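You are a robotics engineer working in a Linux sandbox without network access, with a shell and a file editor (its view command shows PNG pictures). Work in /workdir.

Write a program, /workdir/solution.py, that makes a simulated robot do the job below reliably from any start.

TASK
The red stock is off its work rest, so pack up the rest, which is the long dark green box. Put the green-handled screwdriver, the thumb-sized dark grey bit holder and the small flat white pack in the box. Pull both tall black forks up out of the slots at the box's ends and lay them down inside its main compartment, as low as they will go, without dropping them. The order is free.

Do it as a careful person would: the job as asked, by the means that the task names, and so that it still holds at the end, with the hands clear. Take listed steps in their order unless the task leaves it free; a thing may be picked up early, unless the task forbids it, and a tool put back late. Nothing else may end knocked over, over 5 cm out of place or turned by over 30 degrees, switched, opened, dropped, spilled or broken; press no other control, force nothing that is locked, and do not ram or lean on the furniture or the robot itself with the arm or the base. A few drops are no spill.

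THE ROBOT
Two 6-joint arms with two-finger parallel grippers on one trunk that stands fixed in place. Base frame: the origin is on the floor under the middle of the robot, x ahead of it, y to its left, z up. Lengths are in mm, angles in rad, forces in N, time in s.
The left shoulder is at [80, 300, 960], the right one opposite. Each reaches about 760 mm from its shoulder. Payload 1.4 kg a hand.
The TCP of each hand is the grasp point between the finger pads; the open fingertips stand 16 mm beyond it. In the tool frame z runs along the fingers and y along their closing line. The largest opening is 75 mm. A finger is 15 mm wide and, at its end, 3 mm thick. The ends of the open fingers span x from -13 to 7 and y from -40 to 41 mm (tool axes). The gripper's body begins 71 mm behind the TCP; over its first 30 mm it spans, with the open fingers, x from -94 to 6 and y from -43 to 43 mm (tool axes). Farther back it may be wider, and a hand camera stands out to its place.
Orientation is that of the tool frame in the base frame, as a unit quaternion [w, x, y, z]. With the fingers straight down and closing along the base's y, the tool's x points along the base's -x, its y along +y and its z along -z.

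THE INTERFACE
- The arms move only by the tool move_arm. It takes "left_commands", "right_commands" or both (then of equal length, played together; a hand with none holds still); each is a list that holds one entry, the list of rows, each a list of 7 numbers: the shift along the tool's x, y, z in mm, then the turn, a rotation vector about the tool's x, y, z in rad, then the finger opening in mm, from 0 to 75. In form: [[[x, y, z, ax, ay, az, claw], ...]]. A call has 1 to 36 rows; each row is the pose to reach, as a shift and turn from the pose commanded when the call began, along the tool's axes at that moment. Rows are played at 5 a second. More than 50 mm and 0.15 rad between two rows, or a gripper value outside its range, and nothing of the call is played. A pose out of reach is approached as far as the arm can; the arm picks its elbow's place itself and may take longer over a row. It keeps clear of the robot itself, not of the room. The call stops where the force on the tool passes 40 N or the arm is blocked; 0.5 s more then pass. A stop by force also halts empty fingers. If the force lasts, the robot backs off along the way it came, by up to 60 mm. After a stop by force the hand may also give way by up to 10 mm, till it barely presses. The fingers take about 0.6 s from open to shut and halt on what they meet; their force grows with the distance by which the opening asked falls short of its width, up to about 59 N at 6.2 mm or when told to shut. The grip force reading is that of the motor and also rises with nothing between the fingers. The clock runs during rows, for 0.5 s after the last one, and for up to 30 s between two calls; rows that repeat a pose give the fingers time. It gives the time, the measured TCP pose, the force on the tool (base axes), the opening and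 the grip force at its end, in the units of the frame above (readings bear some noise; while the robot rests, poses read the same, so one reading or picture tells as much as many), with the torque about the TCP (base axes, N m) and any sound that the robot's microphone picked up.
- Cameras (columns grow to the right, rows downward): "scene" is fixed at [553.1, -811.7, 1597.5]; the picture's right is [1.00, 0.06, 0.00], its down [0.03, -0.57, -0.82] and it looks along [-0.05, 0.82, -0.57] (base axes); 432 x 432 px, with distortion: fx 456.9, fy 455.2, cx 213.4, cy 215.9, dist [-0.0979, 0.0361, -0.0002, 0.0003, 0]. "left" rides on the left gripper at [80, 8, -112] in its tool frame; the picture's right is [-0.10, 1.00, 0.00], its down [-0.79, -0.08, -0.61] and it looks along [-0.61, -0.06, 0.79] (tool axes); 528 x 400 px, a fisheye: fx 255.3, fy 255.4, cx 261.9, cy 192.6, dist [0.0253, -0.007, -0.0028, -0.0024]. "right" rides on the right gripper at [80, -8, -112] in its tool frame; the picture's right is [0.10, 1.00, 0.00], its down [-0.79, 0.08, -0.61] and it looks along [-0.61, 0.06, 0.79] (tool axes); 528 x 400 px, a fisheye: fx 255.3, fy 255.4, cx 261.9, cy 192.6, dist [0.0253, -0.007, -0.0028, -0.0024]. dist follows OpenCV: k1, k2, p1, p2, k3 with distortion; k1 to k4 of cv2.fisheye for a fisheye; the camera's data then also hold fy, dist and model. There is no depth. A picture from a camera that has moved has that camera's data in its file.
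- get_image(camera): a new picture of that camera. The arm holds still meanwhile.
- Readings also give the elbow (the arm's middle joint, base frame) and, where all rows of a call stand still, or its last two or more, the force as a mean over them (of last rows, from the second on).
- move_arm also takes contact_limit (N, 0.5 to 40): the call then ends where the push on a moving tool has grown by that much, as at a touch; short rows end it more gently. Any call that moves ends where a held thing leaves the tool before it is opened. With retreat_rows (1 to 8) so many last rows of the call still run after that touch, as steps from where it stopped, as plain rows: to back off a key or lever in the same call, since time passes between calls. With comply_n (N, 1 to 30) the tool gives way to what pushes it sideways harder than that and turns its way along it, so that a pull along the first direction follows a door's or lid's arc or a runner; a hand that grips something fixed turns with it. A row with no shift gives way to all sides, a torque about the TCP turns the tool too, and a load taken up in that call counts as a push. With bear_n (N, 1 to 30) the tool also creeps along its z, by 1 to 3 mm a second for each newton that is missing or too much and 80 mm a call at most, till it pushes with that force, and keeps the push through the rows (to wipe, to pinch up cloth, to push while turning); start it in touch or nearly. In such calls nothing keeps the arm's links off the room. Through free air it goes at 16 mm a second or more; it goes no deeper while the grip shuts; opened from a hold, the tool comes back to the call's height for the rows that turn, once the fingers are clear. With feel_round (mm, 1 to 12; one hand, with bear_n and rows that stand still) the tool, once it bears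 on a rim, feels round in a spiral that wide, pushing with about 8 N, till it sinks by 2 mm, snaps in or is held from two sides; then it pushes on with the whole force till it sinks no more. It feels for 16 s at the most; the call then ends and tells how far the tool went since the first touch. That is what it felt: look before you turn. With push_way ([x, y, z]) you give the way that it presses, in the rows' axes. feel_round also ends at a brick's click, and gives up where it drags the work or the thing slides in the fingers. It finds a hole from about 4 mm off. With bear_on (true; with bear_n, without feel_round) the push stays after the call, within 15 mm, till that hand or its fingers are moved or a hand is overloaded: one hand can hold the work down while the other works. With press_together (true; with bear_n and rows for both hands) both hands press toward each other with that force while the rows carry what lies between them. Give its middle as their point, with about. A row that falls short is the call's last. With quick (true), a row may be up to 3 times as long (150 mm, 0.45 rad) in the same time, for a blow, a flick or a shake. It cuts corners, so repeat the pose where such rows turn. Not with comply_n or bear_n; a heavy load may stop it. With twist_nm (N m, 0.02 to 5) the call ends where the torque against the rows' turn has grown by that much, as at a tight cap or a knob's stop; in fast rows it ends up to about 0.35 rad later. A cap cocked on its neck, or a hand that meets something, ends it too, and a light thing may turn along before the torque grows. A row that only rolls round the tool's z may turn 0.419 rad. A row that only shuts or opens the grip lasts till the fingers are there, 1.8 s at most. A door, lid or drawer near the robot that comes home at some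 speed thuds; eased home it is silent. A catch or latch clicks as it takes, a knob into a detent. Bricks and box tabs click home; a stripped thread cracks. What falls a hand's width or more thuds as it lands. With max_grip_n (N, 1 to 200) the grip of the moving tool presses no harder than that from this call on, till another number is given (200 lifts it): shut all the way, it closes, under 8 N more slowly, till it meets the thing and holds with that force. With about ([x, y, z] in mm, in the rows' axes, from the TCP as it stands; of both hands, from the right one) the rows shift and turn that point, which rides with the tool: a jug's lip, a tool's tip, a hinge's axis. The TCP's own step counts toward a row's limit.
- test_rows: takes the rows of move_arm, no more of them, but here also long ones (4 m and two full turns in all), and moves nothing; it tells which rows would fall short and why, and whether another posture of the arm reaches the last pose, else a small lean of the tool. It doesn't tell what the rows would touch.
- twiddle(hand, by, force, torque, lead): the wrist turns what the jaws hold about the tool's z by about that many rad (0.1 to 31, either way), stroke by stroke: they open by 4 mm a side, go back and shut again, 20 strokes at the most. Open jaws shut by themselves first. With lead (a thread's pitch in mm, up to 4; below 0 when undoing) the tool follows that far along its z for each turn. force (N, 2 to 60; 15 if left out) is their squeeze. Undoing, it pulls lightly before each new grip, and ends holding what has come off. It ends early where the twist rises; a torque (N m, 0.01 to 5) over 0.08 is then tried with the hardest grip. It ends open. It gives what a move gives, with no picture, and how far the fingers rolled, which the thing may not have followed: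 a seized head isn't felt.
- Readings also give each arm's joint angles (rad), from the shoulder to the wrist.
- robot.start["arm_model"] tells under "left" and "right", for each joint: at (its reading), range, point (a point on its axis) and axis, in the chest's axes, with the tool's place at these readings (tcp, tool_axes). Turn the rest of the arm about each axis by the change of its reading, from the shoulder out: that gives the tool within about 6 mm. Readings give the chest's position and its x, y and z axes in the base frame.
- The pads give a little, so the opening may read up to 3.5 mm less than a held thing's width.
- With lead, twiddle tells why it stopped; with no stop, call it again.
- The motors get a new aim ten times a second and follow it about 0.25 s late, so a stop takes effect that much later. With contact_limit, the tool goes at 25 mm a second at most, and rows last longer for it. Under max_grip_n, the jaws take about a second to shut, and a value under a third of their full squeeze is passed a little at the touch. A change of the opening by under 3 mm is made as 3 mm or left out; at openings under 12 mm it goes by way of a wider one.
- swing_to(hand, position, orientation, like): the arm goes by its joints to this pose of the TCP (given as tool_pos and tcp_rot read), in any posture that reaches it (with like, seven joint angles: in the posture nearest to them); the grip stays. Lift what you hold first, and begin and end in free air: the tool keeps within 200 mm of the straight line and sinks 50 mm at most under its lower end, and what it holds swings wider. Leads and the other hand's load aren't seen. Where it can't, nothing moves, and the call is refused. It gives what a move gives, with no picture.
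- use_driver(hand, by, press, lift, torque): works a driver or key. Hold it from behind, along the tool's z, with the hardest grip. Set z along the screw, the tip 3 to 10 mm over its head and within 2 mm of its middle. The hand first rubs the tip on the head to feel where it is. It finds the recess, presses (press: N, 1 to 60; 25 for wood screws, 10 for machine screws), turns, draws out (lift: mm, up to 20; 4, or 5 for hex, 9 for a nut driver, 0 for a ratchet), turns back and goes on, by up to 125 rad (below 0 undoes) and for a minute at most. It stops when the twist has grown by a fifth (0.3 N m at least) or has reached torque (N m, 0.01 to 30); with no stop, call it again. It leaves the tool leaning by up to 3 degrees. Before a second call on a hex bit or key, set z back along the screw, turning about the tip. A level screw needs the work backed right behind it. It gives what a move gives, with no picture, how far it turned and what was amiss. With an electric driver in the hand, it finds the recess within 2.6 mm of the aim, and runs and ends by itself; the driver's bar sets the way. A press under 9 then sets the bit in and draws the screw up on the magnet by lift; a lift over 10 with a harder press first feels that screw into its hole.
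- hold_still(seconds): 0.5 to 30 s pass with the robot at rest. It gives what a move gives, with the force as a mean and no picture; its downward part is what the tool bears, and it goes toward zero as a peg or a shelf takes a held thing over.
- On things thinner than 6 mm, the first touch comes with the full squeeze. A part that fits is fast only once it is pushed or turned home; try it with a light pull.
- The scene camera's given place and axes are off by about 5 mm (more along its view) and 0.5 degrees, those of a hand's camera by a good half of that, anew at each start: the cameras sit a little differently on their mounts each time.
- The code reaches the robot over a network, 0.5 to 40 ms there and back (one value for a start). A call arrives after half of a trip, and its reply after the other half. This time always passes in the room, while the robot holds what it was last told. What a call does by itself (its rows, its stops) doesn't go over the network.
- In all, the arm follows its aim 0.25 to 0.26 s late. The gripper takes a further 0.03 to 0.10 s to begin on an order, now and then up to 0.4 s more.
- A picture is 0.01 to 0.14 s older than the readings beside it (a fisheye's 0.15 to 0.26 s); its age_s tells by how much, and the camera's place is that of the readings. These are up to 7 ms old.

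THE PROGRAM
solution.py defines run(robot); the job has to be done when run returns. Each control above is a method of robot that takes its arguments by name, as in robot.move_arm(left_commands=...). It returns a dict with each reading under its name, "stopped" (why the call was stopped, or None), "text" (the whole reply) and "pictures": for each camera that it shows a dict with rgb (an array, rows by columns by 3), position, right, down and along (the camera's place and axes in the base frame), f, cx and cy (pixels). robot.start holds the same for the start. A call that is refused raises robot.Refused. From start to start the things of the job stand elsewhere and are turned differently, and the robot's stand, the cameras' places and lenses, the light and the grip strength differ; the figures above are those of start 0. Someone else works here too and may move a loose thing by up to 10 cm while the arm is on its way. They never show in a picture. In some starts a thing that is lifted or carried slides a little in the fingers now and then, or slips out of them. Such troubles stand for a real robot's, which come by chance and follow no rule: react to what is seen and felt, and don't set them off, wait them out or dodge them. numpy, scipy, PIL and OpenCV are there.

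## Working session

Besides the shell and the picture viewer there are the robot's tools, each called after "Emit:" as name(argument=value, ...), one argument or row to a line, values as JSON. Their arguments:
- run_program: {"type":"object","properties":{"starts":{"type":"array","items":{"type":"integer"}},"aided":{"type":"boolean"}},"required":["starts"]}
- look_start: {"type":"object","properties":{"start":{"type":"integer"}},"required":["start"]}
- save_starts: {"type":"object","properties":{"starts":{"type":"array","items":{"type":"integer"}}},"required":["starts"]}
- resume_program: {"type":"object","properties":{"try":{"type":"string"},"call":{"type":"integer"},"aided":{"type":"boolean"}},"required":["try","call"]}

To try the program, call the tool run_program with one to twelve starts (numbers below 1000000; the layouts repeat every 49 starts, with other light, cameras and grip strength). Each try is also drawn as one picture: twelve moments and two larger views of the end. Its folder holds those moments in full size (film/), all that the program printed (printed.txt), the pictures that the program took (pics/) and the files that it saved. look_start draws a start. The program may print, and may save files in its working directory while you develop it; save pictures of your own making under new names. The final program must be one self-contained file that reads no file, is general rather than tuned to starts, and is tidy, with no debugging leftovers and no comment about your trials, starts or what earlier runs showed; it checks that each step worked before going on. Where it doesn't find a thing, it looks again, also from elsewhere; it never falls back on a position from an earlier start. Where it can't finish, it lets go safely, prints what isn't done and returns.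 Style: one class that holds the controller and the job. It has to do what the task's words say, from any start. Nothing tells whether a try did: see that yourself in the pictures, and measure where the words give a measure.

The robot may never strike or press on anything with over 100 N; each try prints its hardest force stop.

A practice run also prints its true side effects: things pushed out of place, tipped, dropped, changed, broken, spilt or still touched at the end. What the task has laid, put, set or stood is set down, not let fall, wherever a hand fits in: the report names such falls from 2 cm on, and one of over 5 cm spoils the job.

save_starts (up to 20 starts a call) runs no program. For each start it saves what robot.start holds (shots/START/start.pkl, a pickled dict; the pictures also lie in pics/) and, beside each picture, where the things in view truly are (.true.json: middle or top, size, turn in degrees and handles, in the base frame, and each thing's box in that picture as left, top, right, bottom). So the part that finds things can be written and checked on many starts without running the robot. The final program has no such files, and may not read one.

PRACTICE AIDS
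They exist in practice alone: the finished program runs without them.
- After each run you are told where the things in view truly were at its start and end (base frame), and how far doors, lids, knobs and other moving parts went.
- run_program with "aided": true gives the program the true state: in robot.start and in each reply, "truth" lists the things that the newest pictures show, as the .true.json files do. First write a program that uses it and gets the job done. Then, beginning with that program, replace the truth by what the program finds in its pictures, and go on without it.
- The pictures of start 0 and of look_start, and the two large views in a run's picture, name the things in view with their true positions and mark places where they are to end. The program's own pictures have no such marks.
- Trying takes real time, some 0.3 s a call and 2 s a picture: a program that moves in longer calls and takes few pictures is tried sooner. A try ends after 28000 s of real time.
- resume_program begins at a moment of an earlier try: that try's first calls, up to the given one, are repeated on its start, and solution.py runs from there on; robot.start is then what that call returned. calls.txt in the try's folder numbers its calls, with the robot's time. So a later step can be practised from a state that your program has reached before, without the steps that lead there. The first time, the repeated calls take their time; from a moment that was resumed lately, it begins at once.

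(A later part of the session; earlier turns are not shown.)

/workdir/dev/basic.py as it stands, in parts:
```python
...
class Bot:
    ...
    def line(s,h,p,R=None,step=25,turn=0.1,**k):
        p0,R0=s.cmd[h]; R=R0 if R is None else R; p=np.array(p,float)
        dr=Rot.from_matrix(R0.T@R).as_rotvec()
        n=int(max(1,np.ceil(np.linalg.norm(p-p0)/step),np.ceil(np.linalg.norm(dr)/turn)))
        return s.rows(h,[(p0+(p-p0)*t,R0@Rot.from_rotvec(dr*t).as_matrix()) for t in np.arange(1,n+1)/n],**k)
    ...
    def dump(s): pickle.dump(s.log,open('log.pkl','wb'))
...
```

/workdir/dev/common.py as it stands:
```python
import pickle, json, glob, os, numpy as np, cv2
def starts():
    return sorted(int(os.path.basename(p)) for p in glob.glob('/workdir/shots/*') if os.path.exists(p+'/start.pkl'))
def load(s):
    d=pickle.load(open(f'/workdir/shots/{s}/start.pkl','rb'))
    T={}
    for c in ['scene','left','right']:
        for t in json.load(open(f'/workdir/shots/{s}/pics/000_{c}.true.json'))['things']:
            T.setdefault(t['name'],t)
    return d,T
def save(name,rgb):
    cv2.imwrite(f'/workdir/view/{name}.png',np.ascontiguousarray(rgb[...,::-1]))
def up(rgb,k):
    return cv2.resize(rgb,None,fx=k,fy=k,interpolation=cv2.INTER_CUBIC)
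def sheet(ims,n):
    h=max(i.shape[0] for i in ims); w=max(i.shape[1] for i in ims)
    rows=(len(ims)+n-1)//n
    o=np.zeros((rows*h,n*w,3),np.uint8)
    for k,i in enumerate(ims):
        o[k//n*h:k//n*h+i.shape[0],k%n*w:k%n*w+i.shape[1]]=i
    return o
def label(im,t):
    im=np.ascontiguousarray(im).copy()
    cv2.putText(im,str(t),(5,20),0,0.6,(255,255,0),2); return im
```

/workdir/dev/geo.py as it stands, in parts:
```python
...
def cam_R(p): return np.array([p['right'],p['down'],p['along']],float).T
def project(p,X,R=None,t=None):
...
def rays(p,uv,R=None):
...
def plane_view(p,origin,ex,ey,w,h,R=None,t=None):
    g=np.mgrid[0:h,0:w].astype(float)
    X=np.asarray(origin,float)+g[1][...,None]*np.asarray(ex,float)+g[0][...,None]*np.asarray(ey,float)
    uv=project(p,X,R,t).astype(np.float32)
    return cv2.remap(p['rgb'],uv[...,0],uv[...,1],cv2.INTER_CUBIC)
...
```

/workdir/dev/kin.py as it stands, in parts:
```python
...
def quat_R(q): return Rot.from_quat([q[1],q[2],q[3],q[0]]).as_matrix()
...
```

Emit:
run_program(
  starts=[0],
  aided=true,
)

```text
start 0: the program ran to its end; ended at 101 s after 83 calls; force stops 0; side effects: none; picture: runs/006_start0/film.png
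truly, at the start (base frame, mm): green hex driver middle [371.0, 136.0, 911.0], turned -90.0 degrees; green range box middle [630.0, -40.0, 957.0], turned -90.0 degrees; grey bit holder middle [446.0, 32.0, 926.0], turned -136.0 degrees; white patch pack middle [338.0, -180.0, 925.0], turned -19.0 degrees; narrow rest fork middle [628.0, -300.0, 1065.0], turned -90.0 degrees; wide rest fork middle [628.0, 213.0, 1059.0], turned -90.0 degrees; yellow rag middle [440.0, 415.0, 946.0], its own corners [[429.0, 346.0, 933.0], [426.0, 465.0, 902.0], [459.0, 464.0, 901.0], [488.0, 388.0, 972.0]], 42% lying open; bore solvent bottle middle [450.0, 400.0, 940.0], turned -90.0 degrees; top tool unit drawer middle [562.0, 365.0, 779.0], slid to 0.0 (shut 0.0, open 475.0); gun oil spray can middle [634.0, 76.0, 942.0], turned -3.0 degrees; job card middle [622.0, 530.0, 900.0], its own corners [[581.0, 591.0, 900.0], [587.0, 465.0, 900.0], [663.0, 469.0, 900.0], [657.0, 595.0, 900.0]], 100% lying open; steel parts tray middle [650.0, -520.0, 909.0], turned -94.0 degrees
truly, at the end (base frame, mm): green hex driver middle [371.0, 136.0, 911.0], turned -90.0 degrees; green range box middle [630.0, -40.0, 957.0], turned -90.0 degrees; grey bit holder middle [446.0, 32.0, 926.0], turned -136.0 degrees; white patch pack middle [338.0, -180.0, 925.0], turned -19.0 degrees; narrow rest fork middle [628.0, -300.0, 1065.0], turned -90.0 degrees; wide rest fork middle [628.0, 213.0, 1059.0], turned -90.0 degrees; oil spray button middle [630.0, -4.0, 942.0], slid to -0.0 (shut 0.0, open 3.0); white degreaser can middle [648.0, -43.0, 938.0], turned -64.0 degrees; gun oil spray can middle [634.0, 76.0, 942.0], turned -3.0 degrees; bore solvent bottle middle [450.0, 400.0, 940.0],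 turned -90.0 degrees; yellow rag middle [440.0, 415.0, 946.0], its own corners [[429.0, 346.0, 933.0], [426.0, 465.0, 902.0], [459.0, 464.0, 901.0], [488.0, 388.0, 972.0]], 42% lying open; degreaser cap middle [695.0, -20.0, 938.0], turned -64.0 degrees; flat black jag case middle [706.0, 91.0, 923.0], turned -90.0 degrees
truly, parts that move: top tool unit drawer slides from 0 (shut) to 475 (open) mm: 0 at the start, 0 to 0 on the way, 0 at the end; oil spray button slides from 0 (shut) to 3 (open) mm: -0 at the start, -0 to -0 on the way, -0 at the end; ink pad lid turns from 0 (shut) to 150 (open) degrees: 150 at the start, 150 to 150 on the way, 150 at the end
5] w 74.9 0.0  
29 right t 37.7 cmd [ 330. -330. 1100.] err [ 1.1 -0.7 -3.9] [0.3 0.4 0.3] F [0.0, -0.4, -1.3] M [-0.03, -0.05, 0.06] w 74.9 0.0  
32 left t 39.6 cmd [ 330.  300. 1100.] err [-0.9  1.1  0. ] [0.5 0.5 0. ] F [1.4, 0.7, 2.6] M [0.0, 0.04, -0.01] w 74.9 0.1  
34 left t 41.9 cmd [ 430.  150. 1060.] err [ 0.1  0.2 -0.1] [-0.3 -0.3 -0.1] F [-4.7, 2.3, -4.1] M [-0.04, -0.04, 0.0] w 74.9 0.0  
36 left t 43.6 cmd [ 500.   80. 1090.] err [-0.3  1.2  2.9] [ 0.1 -0.2  0.1] F [-4.8, 3.2, -3.8] M [-0.06, -0.02, 0.01] w 74.9 0.0  
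39 left t 47.4 cmd [ 570.   80. 1080.] err [-1.4  0.6  3.2] [ 0.3 -0.4 -0.2] F [-5.8, 1.1, -3.3] M [0.06, -0.03, -0.01] w 74.9 0.0  
41 left t 49.1 cmd [ 590.   80. 1080.] err [-0.3  0.7 -5.7] [ 0.2  0.8 -0.5] F [-1.1, 1.5, -2.6] M [-0.03, 0.02, -0.02] w 74.9 0.0  
43 left t 55.9 cmd [ 580.   50. 1080.] err [ 0.6  2.9 -1.5] [ 0.1 -0.   0.7] F [-1.7, 1.0, -2.2] M [-0.01, -0.02, 0.05] w 74.9 0.1  
46 left t 57.6 cmd [ 580.   -0. 1080.] err [-1.2  0.1  1.3] [0.2 0.2 0.1] F [-4.7, 2.0, -2.8] M [0.04, -0.02, 0.06] w 74.9 0.0  
48 left t 61.3 cmd [ 450.  100. 1150.] err [ 2.3 -4.3 -2.8] [-0.3 -0.  -0.8] F [4.5, -2.2, 3.9] M [0.0, 0.0, 0.0] w 74.9 0.1  
50 left t 63.0 cmd [ 450.  213. 1150.] err [-1.  -1.5 -1.7] [ 0.3  0.6 -0.2] F [2.6, -0.8, 4.4] M [0.03, 0.03, 0.05] w 74.9 0.1  
53 left t 66.6 cmd [ 450.  330. 1130.] err [ 0.6 -0.2 -1.9] [0.1 0.5 0.3] F [2.0, 0.5, 1.8] M [0.02, 0.03, 0.06] w 74.9 0.0  
55 left t 70.7 cmd [ 330.  300. 1100.] err [ 0.8  0.  -2.7] [-0.3  0.5 -0.2] F [0.2, 1.8, -2.5] M [-0.05, 0.01, -0.09] w 74.9 0.2  
57 left t 75.4 cmd [ 380.  120. 1100.] err [-1.4  2.2 -0.4] [0.4 0.  0.6] F [-3.0, -0.7, -1.7] M [0.02, 0.01, 0.04] w 74.9 0.0  
60 right t 80.4 cmd [ 380. -120. 1100.] err [ 0.6 -1.6 -1.3] [-0.3  0.2 -0.4] F [-4.9, 0.7, -5.2] M [-0.07, -0.04, 0.0] w 74.9 0.1  
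64 right t 83.3 cmd [ 380. -120. 1100.] err [-1.   1.4  0.5] [-0.2 -0.7  0.3] F [-1.5, 0.7, 0.8] M [-0.08, -0.04, 0.03] w 74.9 0.0  
68 right t 87.1 cmd [ 380. -120. 1100.] err [-1.1  0.5  1.1] [ 0.  -0.8  0.3] F [0.4, 0.5, 1.0] M [-0.07, -0.05, 0.02] w 74.9 0.1  
72 right t 91.2 cmd [ 380.  -70. 1100.] err [ 1.2 -1.  -6.8] [-0.5  1.4 -0.5] F [2.2, 0.1, -0.1] M [0.0, 0.06, -0.02] w 74.9 0.1  
76 right t 95.0 cmd [ 380.  -70. 1100.] err [ 1.2  1.1 -2.9] [-0.4  0.4  0.4] F [2.8, 1.1, 2.7] M [-0.06, 0.0, 0.01] w 74.9 0.1  
80 right t 101.4 cmd [ 380.  -70. 1100.] err [ 1.5  1.  -1.4] [-0.   0.4 -0.5] F [2.8, 1.1, 1.9] M [0.05, 0.05, 0.01] w 74.9 0.0
```

```bash
cd /workdir/dev; cat >> common.py <<'E'
def rundir(n): return glob.glob(f'/workdir/runs/{int(n):03d}_*')[0]
def pics(n):
    L=pickle.load(open(rundir(n)+'/log.pkl','rb')); o=[]
    for i,(name,k,r,x) in enumerate(L):
        if name=='get_image':
            c=k['camera']; p=dict(r['pictures'][c]); p.update(i=i,cam=c,state=x['last'],truth=r.get('truth')); o.append(p)
    return o
def gam(im,g=0.6): return (255*(im/255.)**g).astype(np.uint8)
E
python3 -c "
from common import *
P=pics(6)
H=[p for p in P if p['cam']!='scene']
print([(p['i'],p['cam'][0]) for p in P])
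save('a',sheet([label(gam(p['rgb']),p['i']) for p in H[:12]],3))
save('b',sheet([label(gam(p['rgb']),p['i']) for p in H[13:23]+H[26:27]+H[28:29]],3))
"
```

```text
[(2, 'r'), (3, 's'), (5, 'r'), (7, 'r'), (9, 'r'), (10, 's'), (12, 'r'), (14, 'r'), (16, 'r'), (17, 's'), (19, 'r'), (21, 'r'), (23, 'r'), (24, 's'), (26, 'r'), (28, 'r'), (30, 'r'), (31, 's'), (33, 'l'), (35, 'l'), (37, 'l'), (38, 's'), (40, 'l'), (42, 'l'), (44, 'l'), (45, 's'), (47, 'l'), (49, 'l'), (51, 'l'), (52, 's'), (54, 'l'), (56, 'l'), (58, 'l'), (59, 's'), (61, 'r'), (62, 'l'), (63, 's'), (65, 'r'), (66, 'l'), (67, 's'), (69, 'r'), (70, 'l'), (71, 's'), (73, 'r'), (74, 'l'), (75, 's'), (77, 'r'), (78, 'l'), (79, 's'), (81, 'r'), (82, 'l'), (83, 's')]
```

View /workdir/view/a.png

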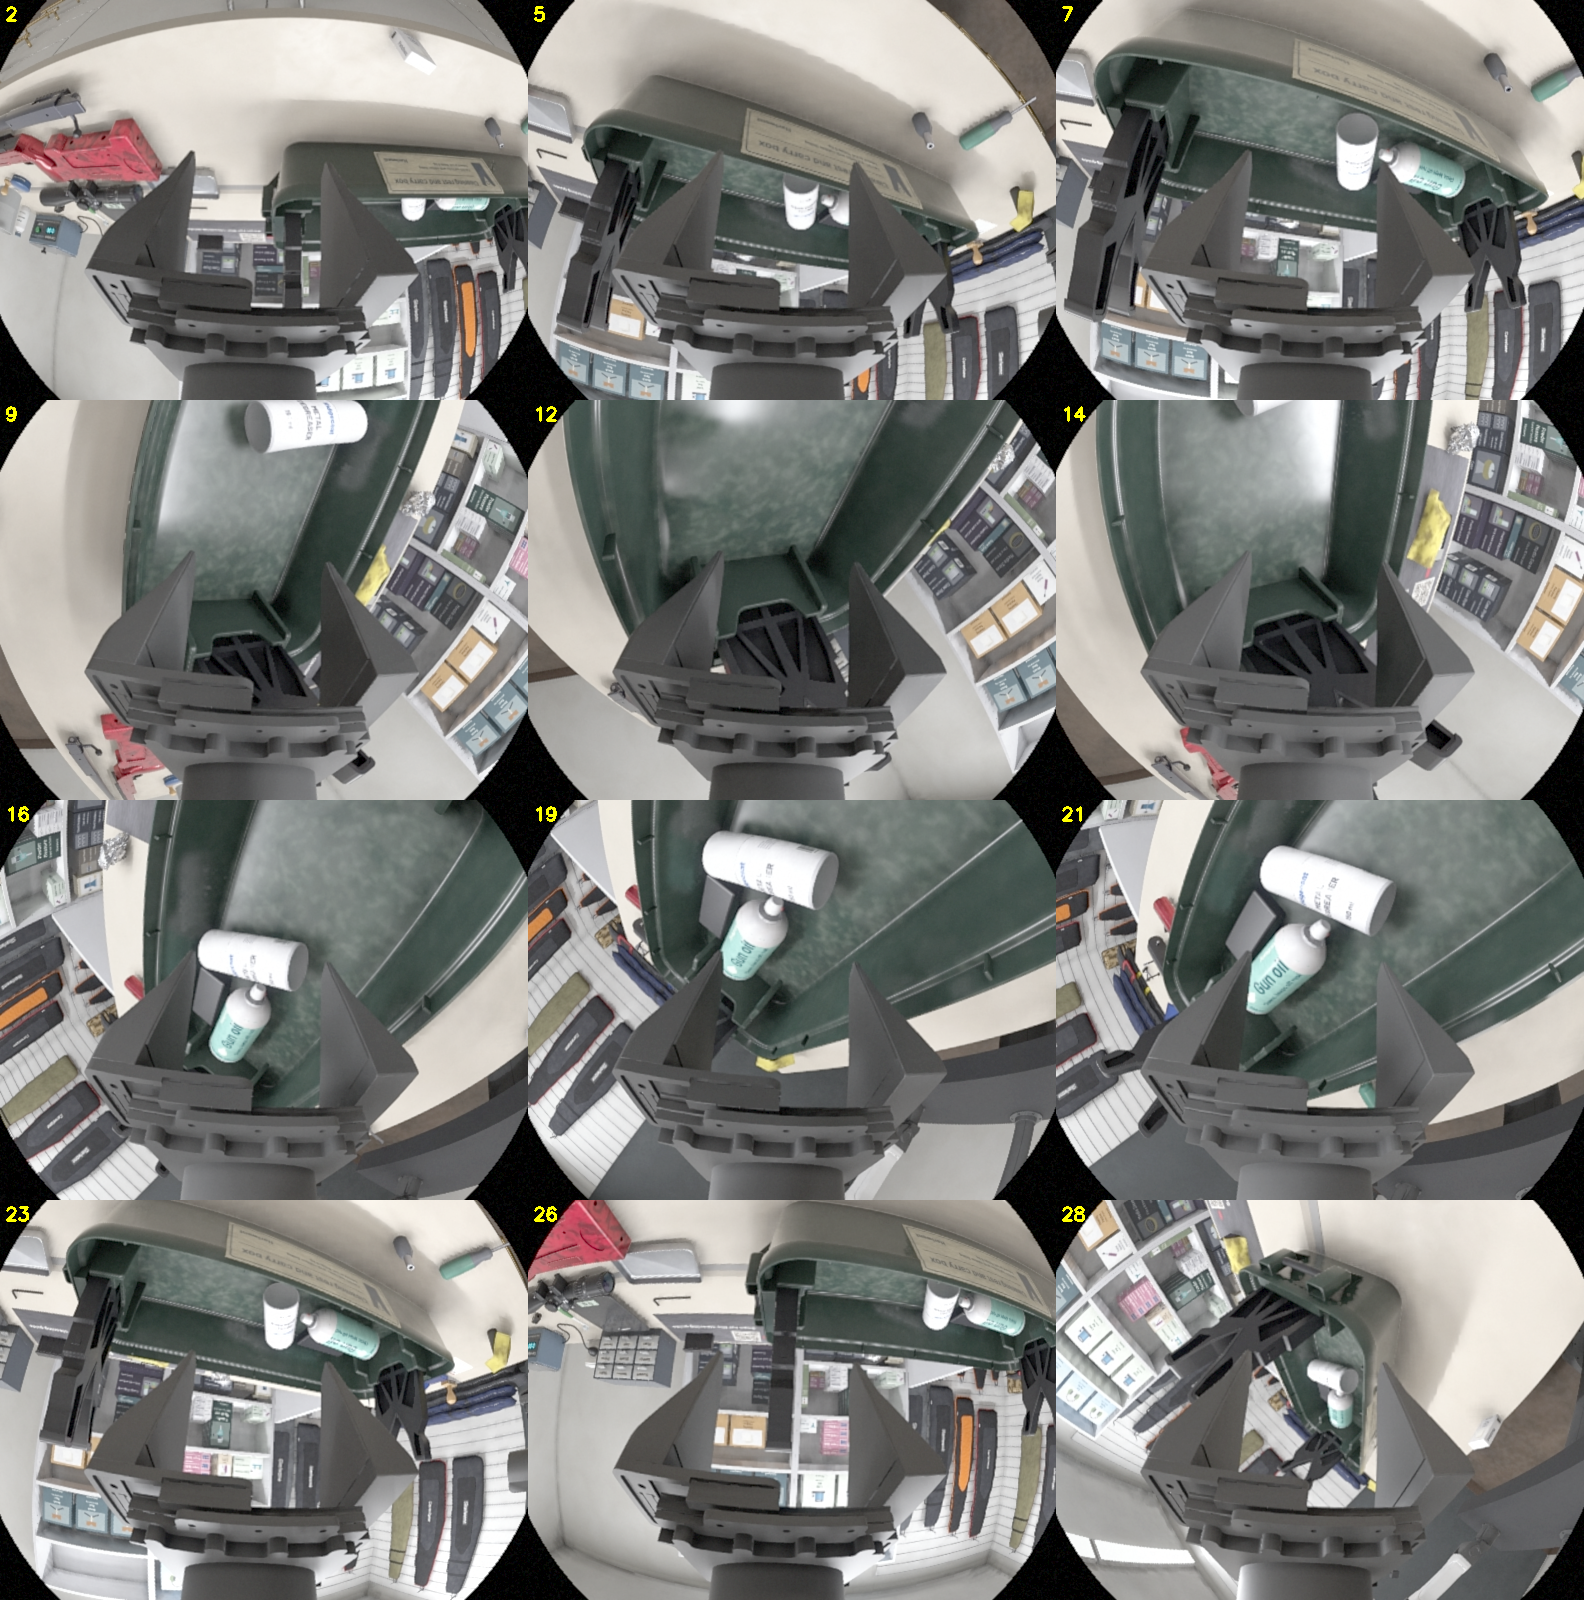

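View /workdir/view/b.png

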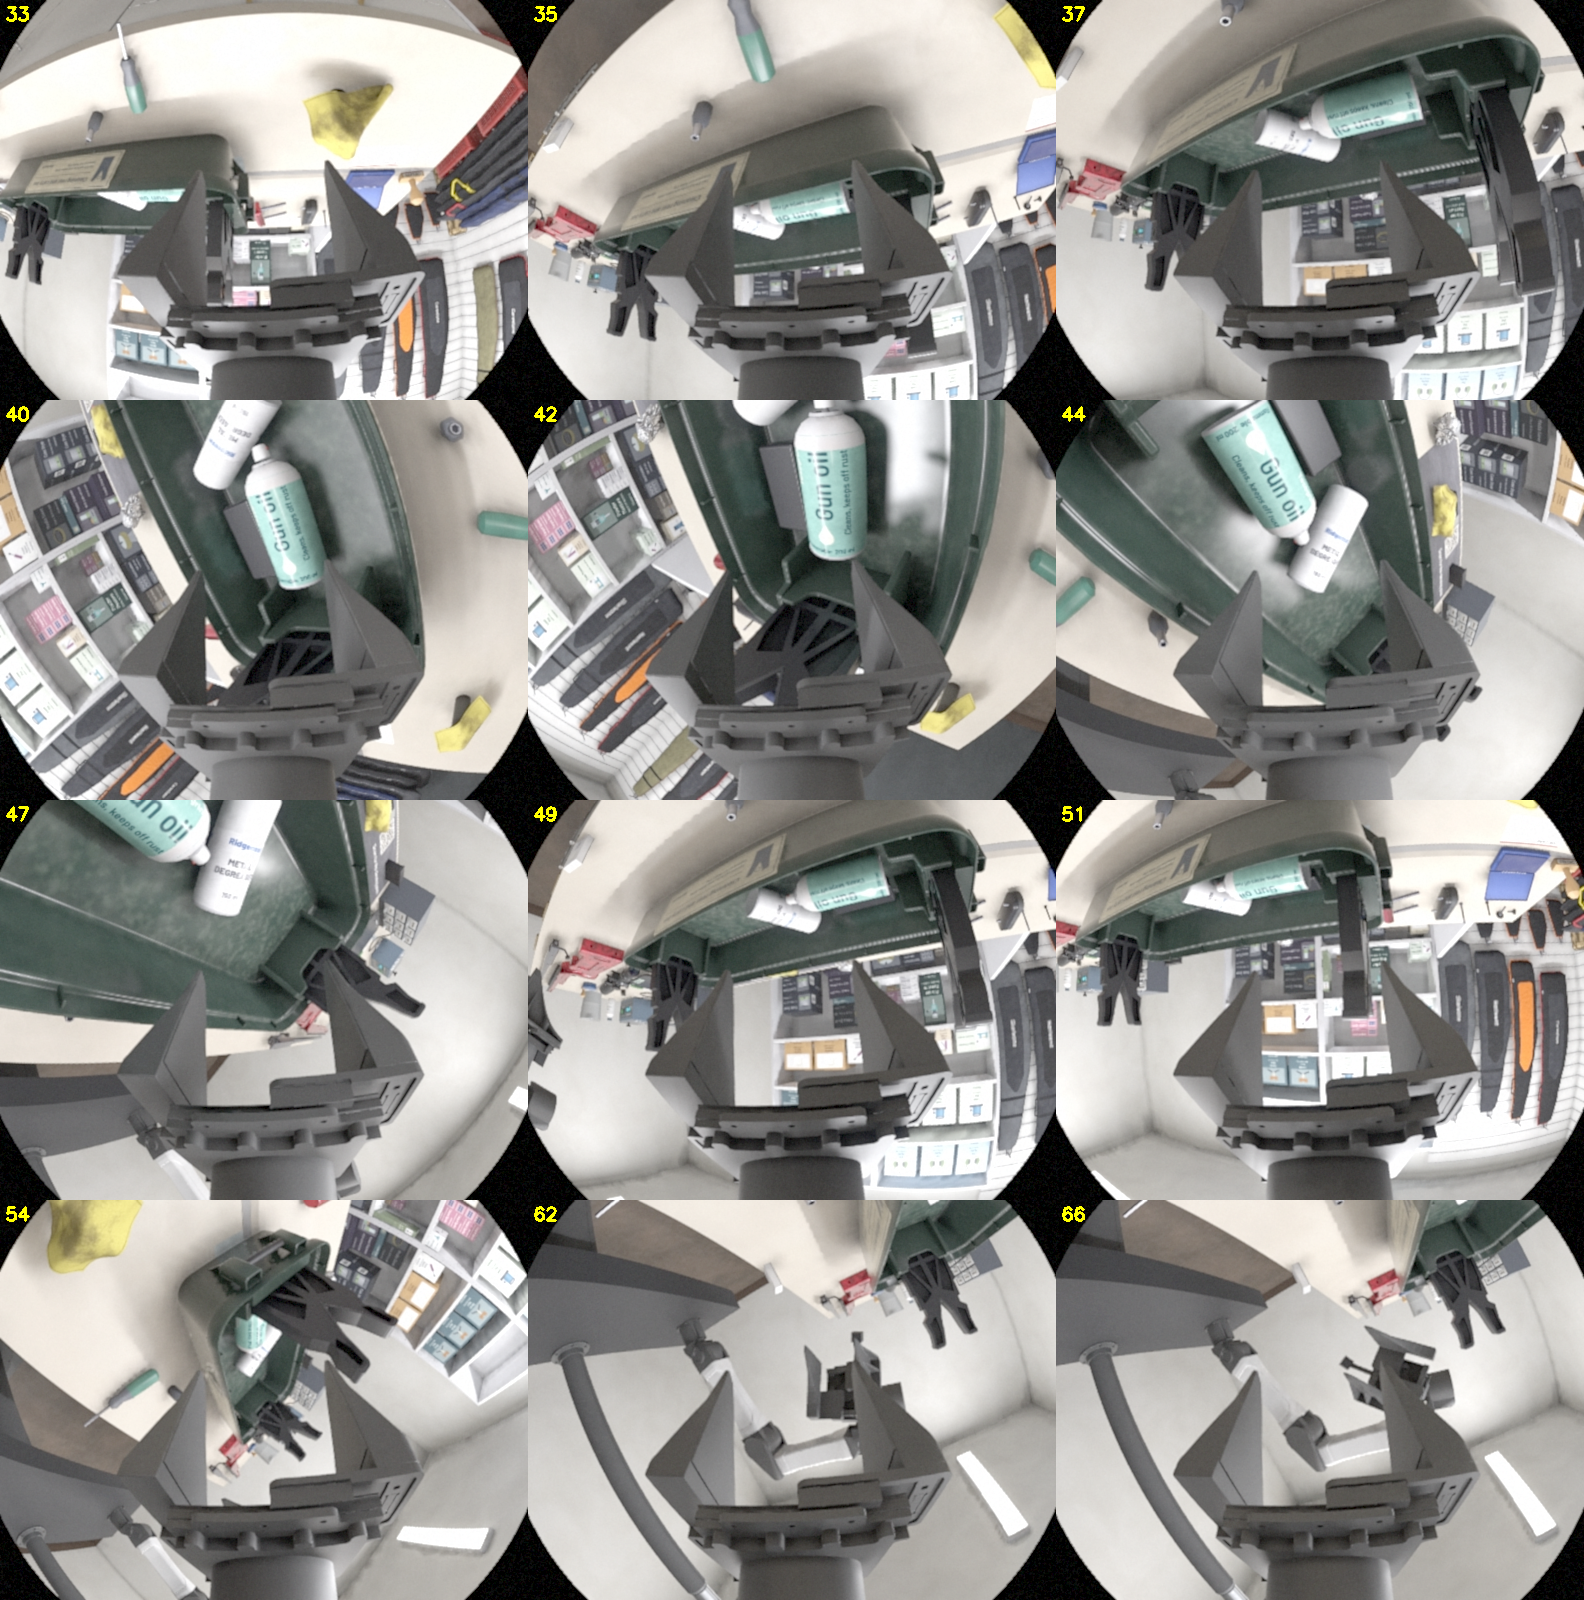

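```bash
cd /workdir/dev; python3 -c "
from common import *
from geo import *
P=pics(6)
o=[]
for c in ['left','right']:
    A=np.array([p['rgb'] for p in P if p['cam']==c]).astype(float)
    m=np.percentile(A,80,axis=0).astype(np.uint8)
    im=up(gam(m,0.5),2).copy()
    for x in range(0,528,50): cv2.line(im,(2*x,0),(2*x,800),(255,0,0),1); cv2.putText(im,str(x),(2*x,12),0,0.4,(255,0,0))
    for y in range(0,400,50): cv2.line(im,(0,2*y),(1056,2*y),(255,0,0),1); cv2.putText(im,str(y),(0,2*y),0,0.4,(255,0,0))
    o.append(im[240:])
save('a',sheet(o,1))
S=[p for p in P if p['cam']=='scene']
from kin import *
o=[]
for p in S:
    if p['i'] in (38,45,52,63,67,71,75,79,83,10,17,59):
        h='left' if p['i'] in (38,45,52,59) else 'right'
        c=project(p,np.array(p['state'][h+'_tool_pos'])+quat_R(p['state'][h+'_tcp_rot'])@[-20,0,-90])
        o.append(label(up(cv2.getRectSubPix(gam(p['rgb'],0.5),(140,140),tuple(c)),3),p['i']))
save('b',sheet(o,4))
"
```

```text
(no output)
```

View /workdir/view/a.png

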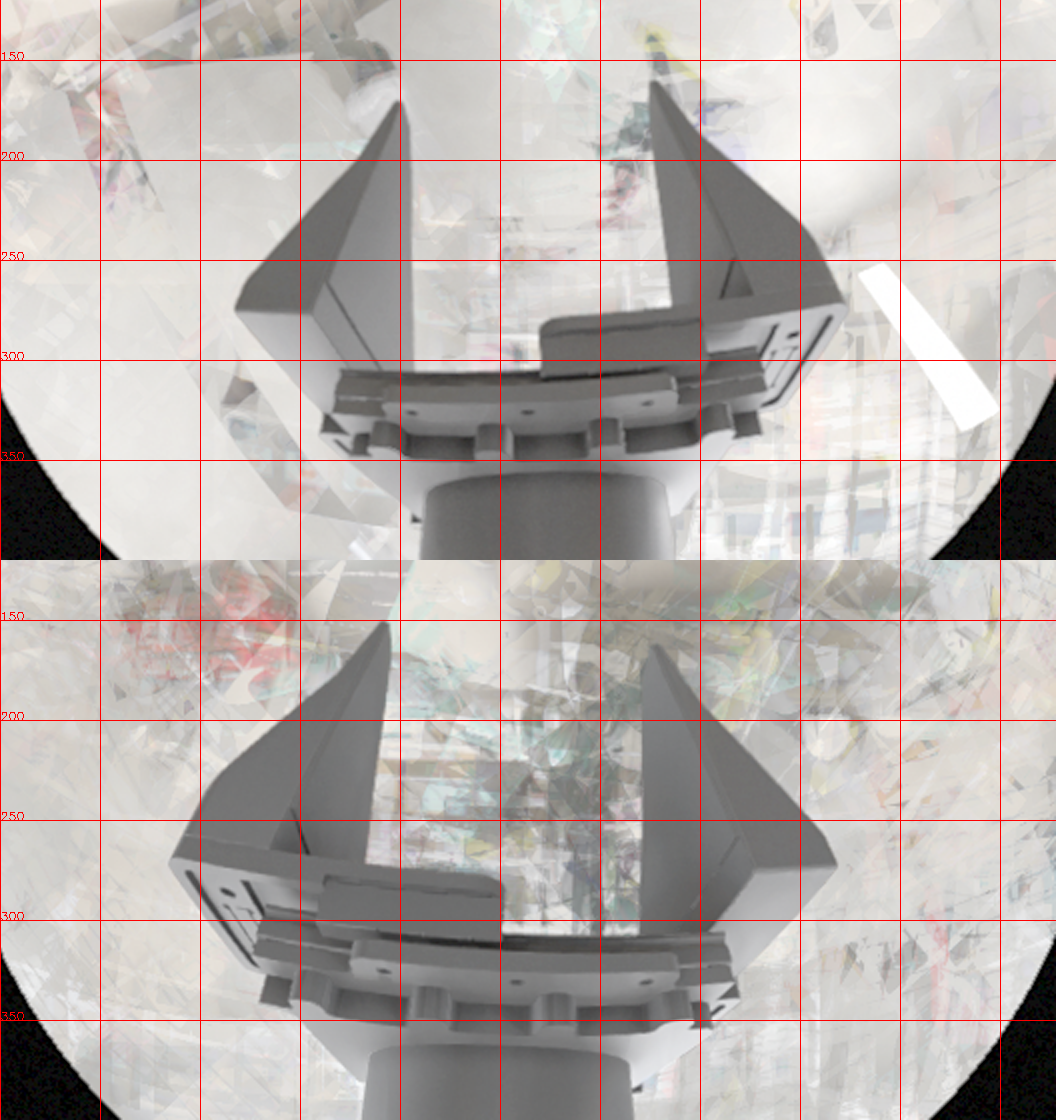

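View /workdir/view/b.png

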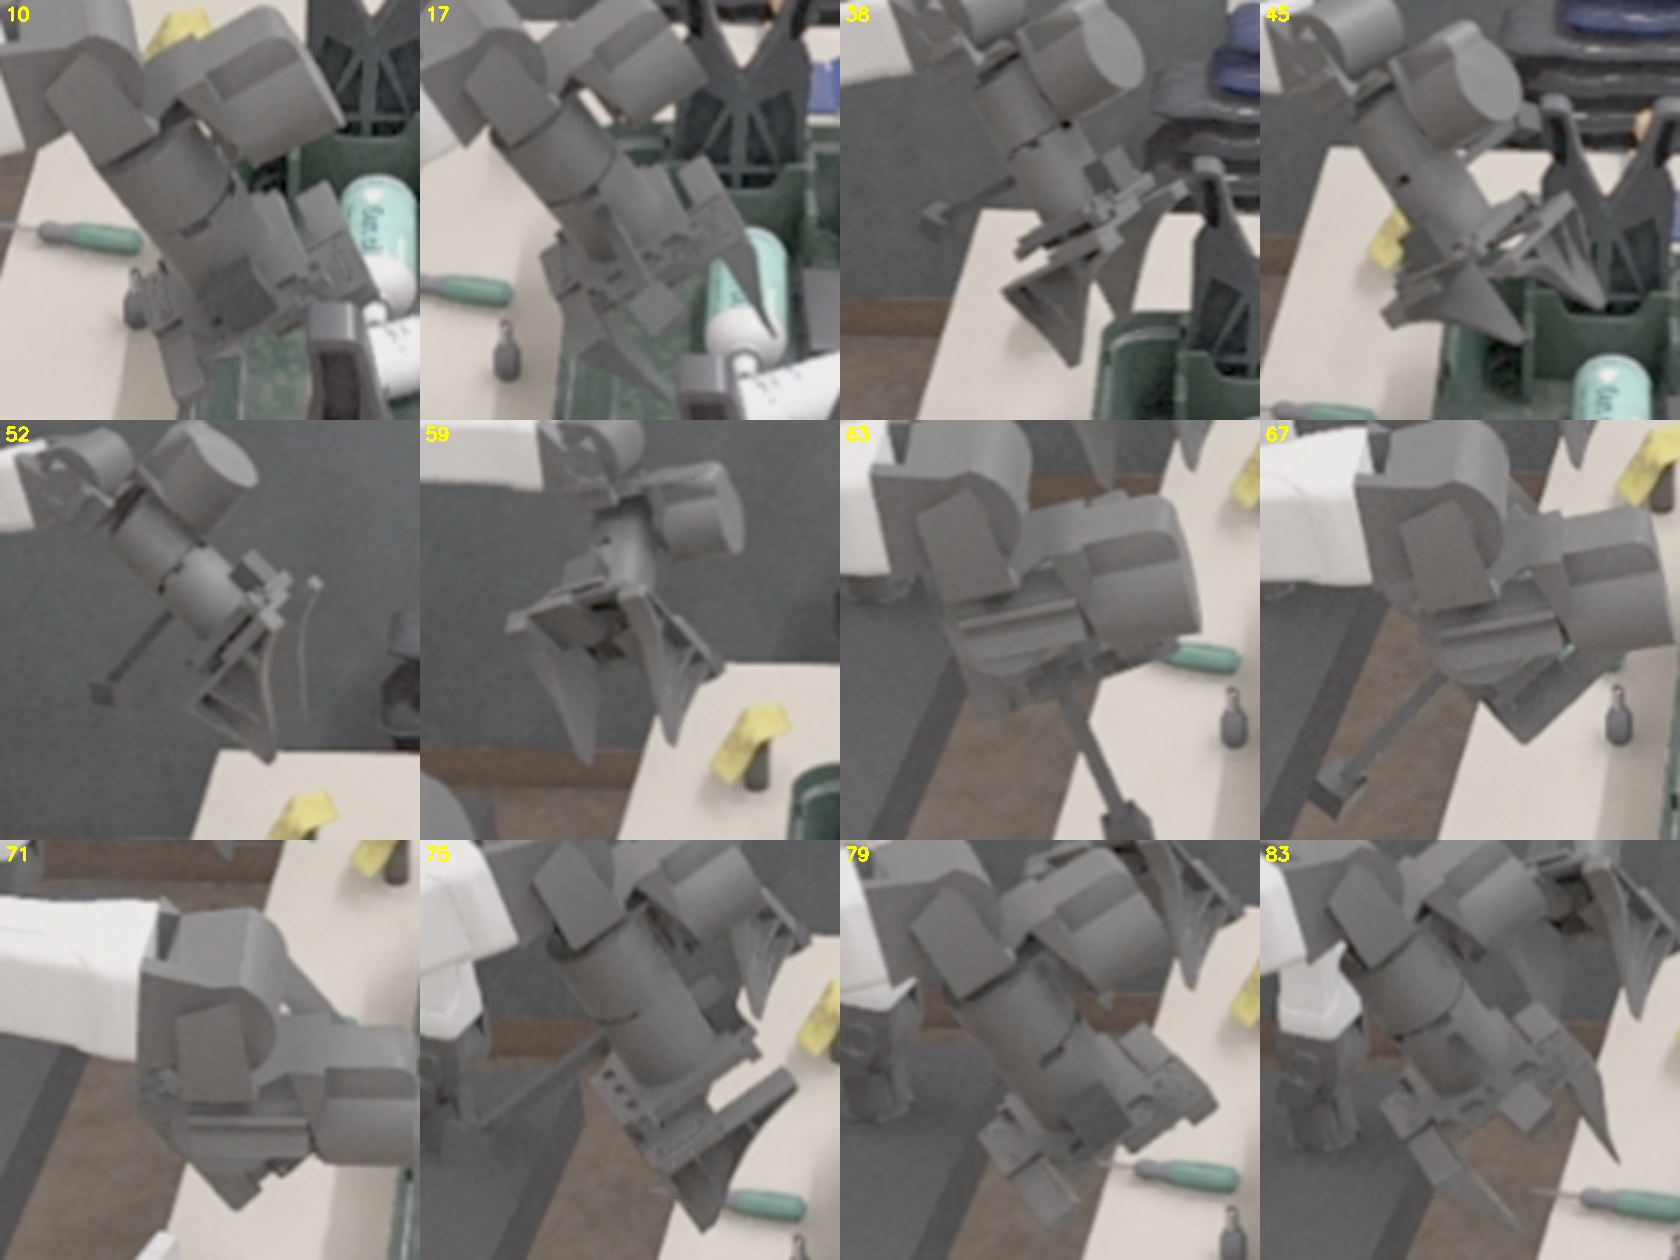

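```bash
cd /workdir/dev; cat > ba.py <<'E'
from common import *
from geo import *
from scipy.optimize import least_squares
from scipy.sparse import lil_matrix
import sys
def handmask(c):
    m=np.zeros((400,528),np.uint8); cv2.circle(m,(262,193),290,255,-1)
    poly={'left':[(200,162),(210,175),(213,298),(266,298),(266,274),(328,268),(320,155),(332,153),(412,230),(432,275),(388,345),(345,385),(345,400),(200,400),(150,340),(108,275)],
          'right':[(192,143),(202,152),(190,266),(257,274),(257,300),(314,300),(314,160),(332,155),(426,270),(376,340),(325,400),(175,400),(122,345),(76,268),(105,222)]}[c]
    cv2.fillPoly(m,[np.array(poly)],0); return m
def feats(p):
    g=cv2.cvtColor(gam(p['rgb'],0.7),cv2.COLOR_RGB2GRAY); g=up(g,2)
    m=None if p['cam']=='scene' else cv2.resize(handmask(p['cam']),None,fx=2,fy=2)
    k,d=cv2.SIFT_create(3000,contrastThreshold=0.015).detectAndCompute(g,m)
    d=np.sqrt(d/d.sum(1,keepdims=True))
    uv=(np.array([x.pt for x in k])+0.5)/2-0.5-0.125
    return uv,d
def build(P):
    F=[feats(p) for p in P]; V=[rays(p,f[0]) for p,f in zip(P,F)]
    par={}
    def find(a):
        while par.setdefault(a,a)!=a: a=par[a]
        return a
    for i in range(len(P)):
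        for j in range(i):
            b=np.array(P[i]['position'])-P[j]['position']
            if np.linalg.norm(b)<15: continue
            S=F[i][1]@F[j][1].T
            o=np.argsort(-S,1)[:,:2]; a=np.arange(len(S))
            d1=np.sqrt(np.maximum(2-2*S[a,o[:,0]],0)); d2=np.sqrt(np.maximum(2-2*S[a,o[:,1]],0))
            ok=(d1<0.8*d2)&(S.argmax(0)[o[:,0]]==a)
            a=a[ok]; c=o[ok,0]
            if len(a)<15: continue
            n=np.cross(b,V[j][c]); n/=np.linalg.norm(n,axis=1,keepdims=True)
            ok=abs((n*V[i][a]).sum(1))<0.16; a=a[ok]; c=c[ok]
            if len(a)<15: continue
            u=V[i][a]@cam_R(P[i]); v=V[j][c]@cam_R(P[j])
            E,inl=cv2.findEssentialMat(u[:,:2]/u[:,2:],v[:,:2]/v[:,2:],np.eye(3),cv2.RANSAC,0.999,0.005)
            if E is None or inl.sum()<14: continue
            for x,y in zip(a[inl[:,0]>0],c[inl[:,0]>0]): par[find((i,x))]=find((j,y))
    T={}
    for k in list(par): T.setdefault(find(k),[]).append(k)
    obs=[];n=0
    for t in T.values():
        if len(set(i for i,_ in t))<len(t) or len(t)<3: continue
        obs+= [(i,n,*F[i][0][x]) for i,x in t]; n+=1
    return np.array(obs)
def solve(P,obs,known=None,iters=25):
    ci=obs[:,0].astype(int); pi=obs[:,1].astype(int); N=pi.max()+1; M=len(P)
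    R0=np.array([Rot.from_matrix(cam_R(p)).as_matrix() for p in P]); t0=np.array([p['position'] for p in P],float)
    b=np.zeros((len(obs),3))
    for i,p in enumerate(P): b[ci==i]=rays(p,obs[ci==i,2:4],np.eye(3))
    R=R0.copy(); t=t0.copy()
    w=np.einsum('nij,nj->ni',R[ci],b); X=np.zeros((N,3)); np.add.at(X,pi,t[ci]+w*700); X/=np.bincount(pi)[:,None]
    sig=np.array([[0.009]*3+[6]*3 if p['cam']=='scene' else [0.06]*3+[8]*3 for p in P])
    e1=np.cross(b,[0,1,0]); e1/=np.linalg.norm(e1,axis=1,keepdims=True); e2=np.cross(b,e1); B=np.stack([e1,e2],1)
    for it in range(iters):
        sc=max(0.002,0.05*0.7**it)
        d=X[pi]-t[ci]; L=np.linalg.norm(d,axis=1); u=d/L[:,None]
        Bw=np.einsum('nij,nkj->nki',R[ci],B)
        r=np.einsum('nki,ni->nk',Bw,u)
        W=1/(1+(r**2).sum(1)/sc**2)/sc**2
        JX=(Bw-r[...,None]*u[:,None])/L[:,None,None]
        Jc=np.concatenate([np.cross(Bw,u[:,None]),-JX],2)
        U=np.zeros((M,6,6)); np.add.at(U,ci,np.einsum('n,nki,nkj->nij',W,Jc,Jc)); gc=np.zeros((M,6)); np.add.at(gc,ci,np.einsum('n,nki,nk->ni',W,Jc,r))
        Vv=np.zeros((N,3,3)); np.add.at(Vv,pi,np.einsum('n,nki,nkj->nij',W,JX,JX)); gx=np.zeros((N,3)); np.add.at(gx,pi,np.einsum('n,nki,nk->ni',W,JX,r))
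        Vv+=np.eye(3)/300**2
        if known:
            for k,(x,s) in known.items(): Vv[k]+=np.diag(1/np.array(s,float)**2); gx[k]+=(X[k]-x)/np.array(s,float)**2
        dev=np.c_[Rot.from_matrix(R@R0.transpose(0,2,1)).as_rotvec(),t-t0]
        U+=np.eye(6)*(1/sig**2)[:,None]; gc+=dev/sig**2
        Wm=np.zeros((M,6,N,3)); Wm[ci,:,pi,:]=np.einsum('n,nki,nkj->nij',W,Jc,JX)
        Vi=np.linalg.inv(Vv); Y=np.einsum('ainj,njk->aink',Wm,Vi).reshape(6*M,-1); Wm=Wm.reshape(6*M,-1)
        from scipy.linalg import block_diag
        S=block_diag(*U)-Y@Wm.T; dc=-np.linalg.solve(S,gc.ravel()-Y@gx.ravel())
        dx=-np.einsum('nij,nj->ni',Vi,gx+(Wm.T@dc).reshape(-1,3)); dc=dc.reshape(-1,6)
        if it<3: dc*=0
        R=Rot.from_rotvec(dc[:,:3]).as_matrix()@R; t+=dc[:,3:]; X+=dx
    err=np.linalg.norm(r,axis=1)*255
    print('obs',len(obs),'pts',N,'median px',np.median(err),'inl',(err<1).mean())
    return R,t,X,err
if __name__=='__main__':
    n=int(sys.argv[1]); A=pics(n); P=[p for p in A if p['cam']!='scene' and p['i']<60]
    obs=build(P); R,t,X,err=solve(P,obs)
    pickle.dump((P,obs,R,t,X,err),open(f'ba{n}.pkl','wb'))
    np.set_printoptions(precision=1,suppress=True)
    for i,p in enumerate(P):
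        print(p['i'],p['cam'],((obs[:,0]==i)&(err<1)).sum(),np.degrees(Rot.from_matrix(R[i]@cam_R(p).T).as_rotvec()),t[i]-p['position'],np.round(np.degrees(p['state'][p['cam']+'_joint angles'])))
E
time python3 ba.py 6
```

```text
obs 7951 pts 1858 median px 0.20241006971406073 inl 0.8912086529996227
2 right 297 [ 0.8  1.4 -2.9] [ 6.3  9.6 -2.9] [ -6. -12.   0.  90.  73.  90.  -0.]
5 right 266 [-1.8  1.4 -2.9] [4.5 2.3 3.3] [22. 19.  0. 59. 76. 90.  0.]
7 right 354 [-1.3  1.6 -2.6] [3.1 3.7 3.8] [19. 32.  0. 40. 75. 90.  0.]
9 right 372 [-1.1  2.3 -2.8] [14.3 -2.6 -1.3] [11. 31.  0. 50. 65. 87. 85.]
12 right 269 [-2.1  4.4 -2.9] [  5.8  -9.6 -14.7] [ 17.  46.   0.  27.  74. 111.  92.]
14 right 311 [-0.3  0.4 -2.8] [11.7 -3.9 10.1] [ 7. 38.  0. 41. 66. 87. 95.]
16 right 312 [-1.1  2.1 -2.6] [ -6.4 -10.1  -4.7] [ 23.  46.   0.  26.  70.  93. -85.]
19 right 206 [-1.7  3.  -2.4] [-6.2 -7.5 -4.9] [ 21.  44.   0.  31.  70.  69. -91.]
21 right 163 [-1.8  2.  -2.5] [ 2.  -9.6 -3.1] [ 32.  41.   0.  40.  60.  93. -96.]
23 right 391 [-1.2  1.7 -2.5] [1.  3.4 0.3] [21. 17.  0. 52. 72. 90. -1.]
26 right 378 [ 1.1  1.7 -2.3] [ 3.5  8.7 -2. ] [ 0. -2.  0. 79. 54. 90. -0.]
28 right 301 [ 3.4  2.7 -1.8] [ -2.5   4.9 -13.3] [-23.  -8.   0.  96.  47.  53. -97.]
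30 right 301 [ 0.8  1.4 -2.9] [ 6.3  9.8 -3. ] [ -7. -12.   0.  90.  72.  89.  -0.]
33 left 198 [-2.6 -1.7  1.3] [-6.1 -3.4 -4.5] [  0. -12.   0.  90.  73.  90.  -0.]
35 left 273 [-1.3 -0.9  1.6] [-4.9 -0.4  3.3] [22. 21.  0. 62. 75. 90. -0.]
37 left 337 [-1.3 -0.6  1.1] [-5.9  0.5  3.3] [27. 36.  0. 35. 73. 90. -0.]
40 left 445 [-1.7 -0.7  0.7] [-3.8 -5.  15.4] [18. 43.  0. 31. 71. 87. 85.]
42 left 460 [-1.9 -1.2  0.6] [-0.1 -4.7 13.6] [ 24.  42.   0.  35.  67. 111. 101.]
44 left 160 [-1.3 -0.7  1. ] [-1.   7.6  6.5] [ 31.  44.   0.  32.  65.  94. -86.]
47 left 61 [-0.8  0.   0.5] [0.2 5.7 6.6] [ 28.  44.   0.  35.  58.  69. -91.]
49 left 390 [-1.3 -0.6  0.6] [-8.7 -0.7 -0.9] [27. 23.  0. 43. 74. 90. -0.]
51 left 423 [-2.2 -1.1  0.2] [-7.6 -2.8 -2.3] [13.  0.  0. 77. 54. 90. -0.]
54 left 169 [-3.2 -1.   0.3] [-1.1  1.9 -4. ] [-14. -10.   0.  98.  47.  53. -98.]
56 left 210 [-2.6 -1.7  1.3] [-6.  -3.6 -4.6] [ -0. -12.   0.  90.  73.  89.  -0.]
58 left 39 [-0.9  0.   1.1] [0.8 5.6 0.1] [ 10.   4.   0.  85.  75.  31. -99.]
real	0m47.084s
user	1m9.086s
sys	0m3.622s
```

```bash
cd /workdir/dev; cat > al.py <<'E'
from ba import *
P,obs,R,t,X,err=pickle.load(open('ba6.pkl','rb'))
pi=obs[:,1].astype(int); good=np.bincount(pi,err<0.7)>=3
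good&=np.bincount(pi,err>2)==0
G=X[good]
im=np.zeros((1000,1500,3),np.uint8)
for x in G:
    if 300<x[0]<1100 and x[2]<1200 and x[2]>850:
        c=cv2.applyColorMap(np.uint8([[np.clip((x[2]-880)*1.6,0,255)]]),cv2.COLORMAP_JET)[0,0]
        cv2.circle(im,(int(750-x[1]*1.5),int(950-(x[0]-300)*1.2)),2,tuple(int(v) for v in c[::-1]),-1)
save('a',im)
m=(abs(G[:,0]-630)<100)&(abs(G[:,1]+40)<230)&(G[:,2]<935)
print(np.round(G[m]))
E
python3 al.py | head -70; python3 -c "
from ba import *
P,obs,R,t,X,err=pickle.load(open('ba6.pkl','rb'))
o=[]
for i,p in enumerate(P):
    if p['i'] in (7,9,14,21,40,44,47,19):
        p=dict(p); p['rgb']=gam(p['rgb'],0.5)*(handmask(p['cam'])[...,None]>0)
        o.append(label(plane_view(p,[480,290,912],[0.8,0,0],[0,-0.8,0],380,820,R[i],t[i]),p['i']))
save('b',sheet(o,4))
"
```

```text
[[ 704. -230.  934.]
 [ 706. -131.  932.]
 [ 709. -102.  934.]
 [ 709. -102.  934.]
 [ 710.  -79.  931.]
 [ 690.  -90.  933.]
 [ 698.  -95.  930.]
 [ 698.  -95.  930.]
 [ 677. -242.  930.]
 [ 647. -221.  932.]
 [ 662. -256.  931.]
 [ 660. -234.  931.]
 [ 655. -209.  932.]
 [ 671. -252.  934.]
 [ 604.  178.  927.]
 [ 578.  151.  929.]
 [ 579.   65.  924.]
 [ 579.   65.  924.]
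 [ 572.   74.  925.]
 [ 544.  117.  924.]
 [ 559.   87.  925.]
 [ 581.   44.  926.]
 [ 551.   41.  925.]
 [ 560.   27.  922.]
 [ 567.    7.  922.]
 [ 578.  -17.  926.]
 [ 612. -128.  927.]
 [ 577. -125.  926.]
 [ 562. -134.  925.]
 [ 561. -154.  925.]
 [ 557. -175.  925.]
 [ 544.  166.  923.]
 [ 563.   95.  926.]
 [ 548.  -38.  925.]
 [ 561.  -57.  925.]
 [ 690. -188.  933.]
 [ 694. -240.  931.]
 [ 711. -149.  932.]
 [ 724. -117.  932.]
 [ 634. -212.  931.]
 [ 668. -205.  932.]
 [ 575. -211.  930.]
 [ 569. -232.  930.]
 [ 625. -178.  931.]
 [ 626. -217.  931.]
 [ 606. -257.  931.]
 [ 574. -192.  926.]
 [ 583. -197.  926.]]
```

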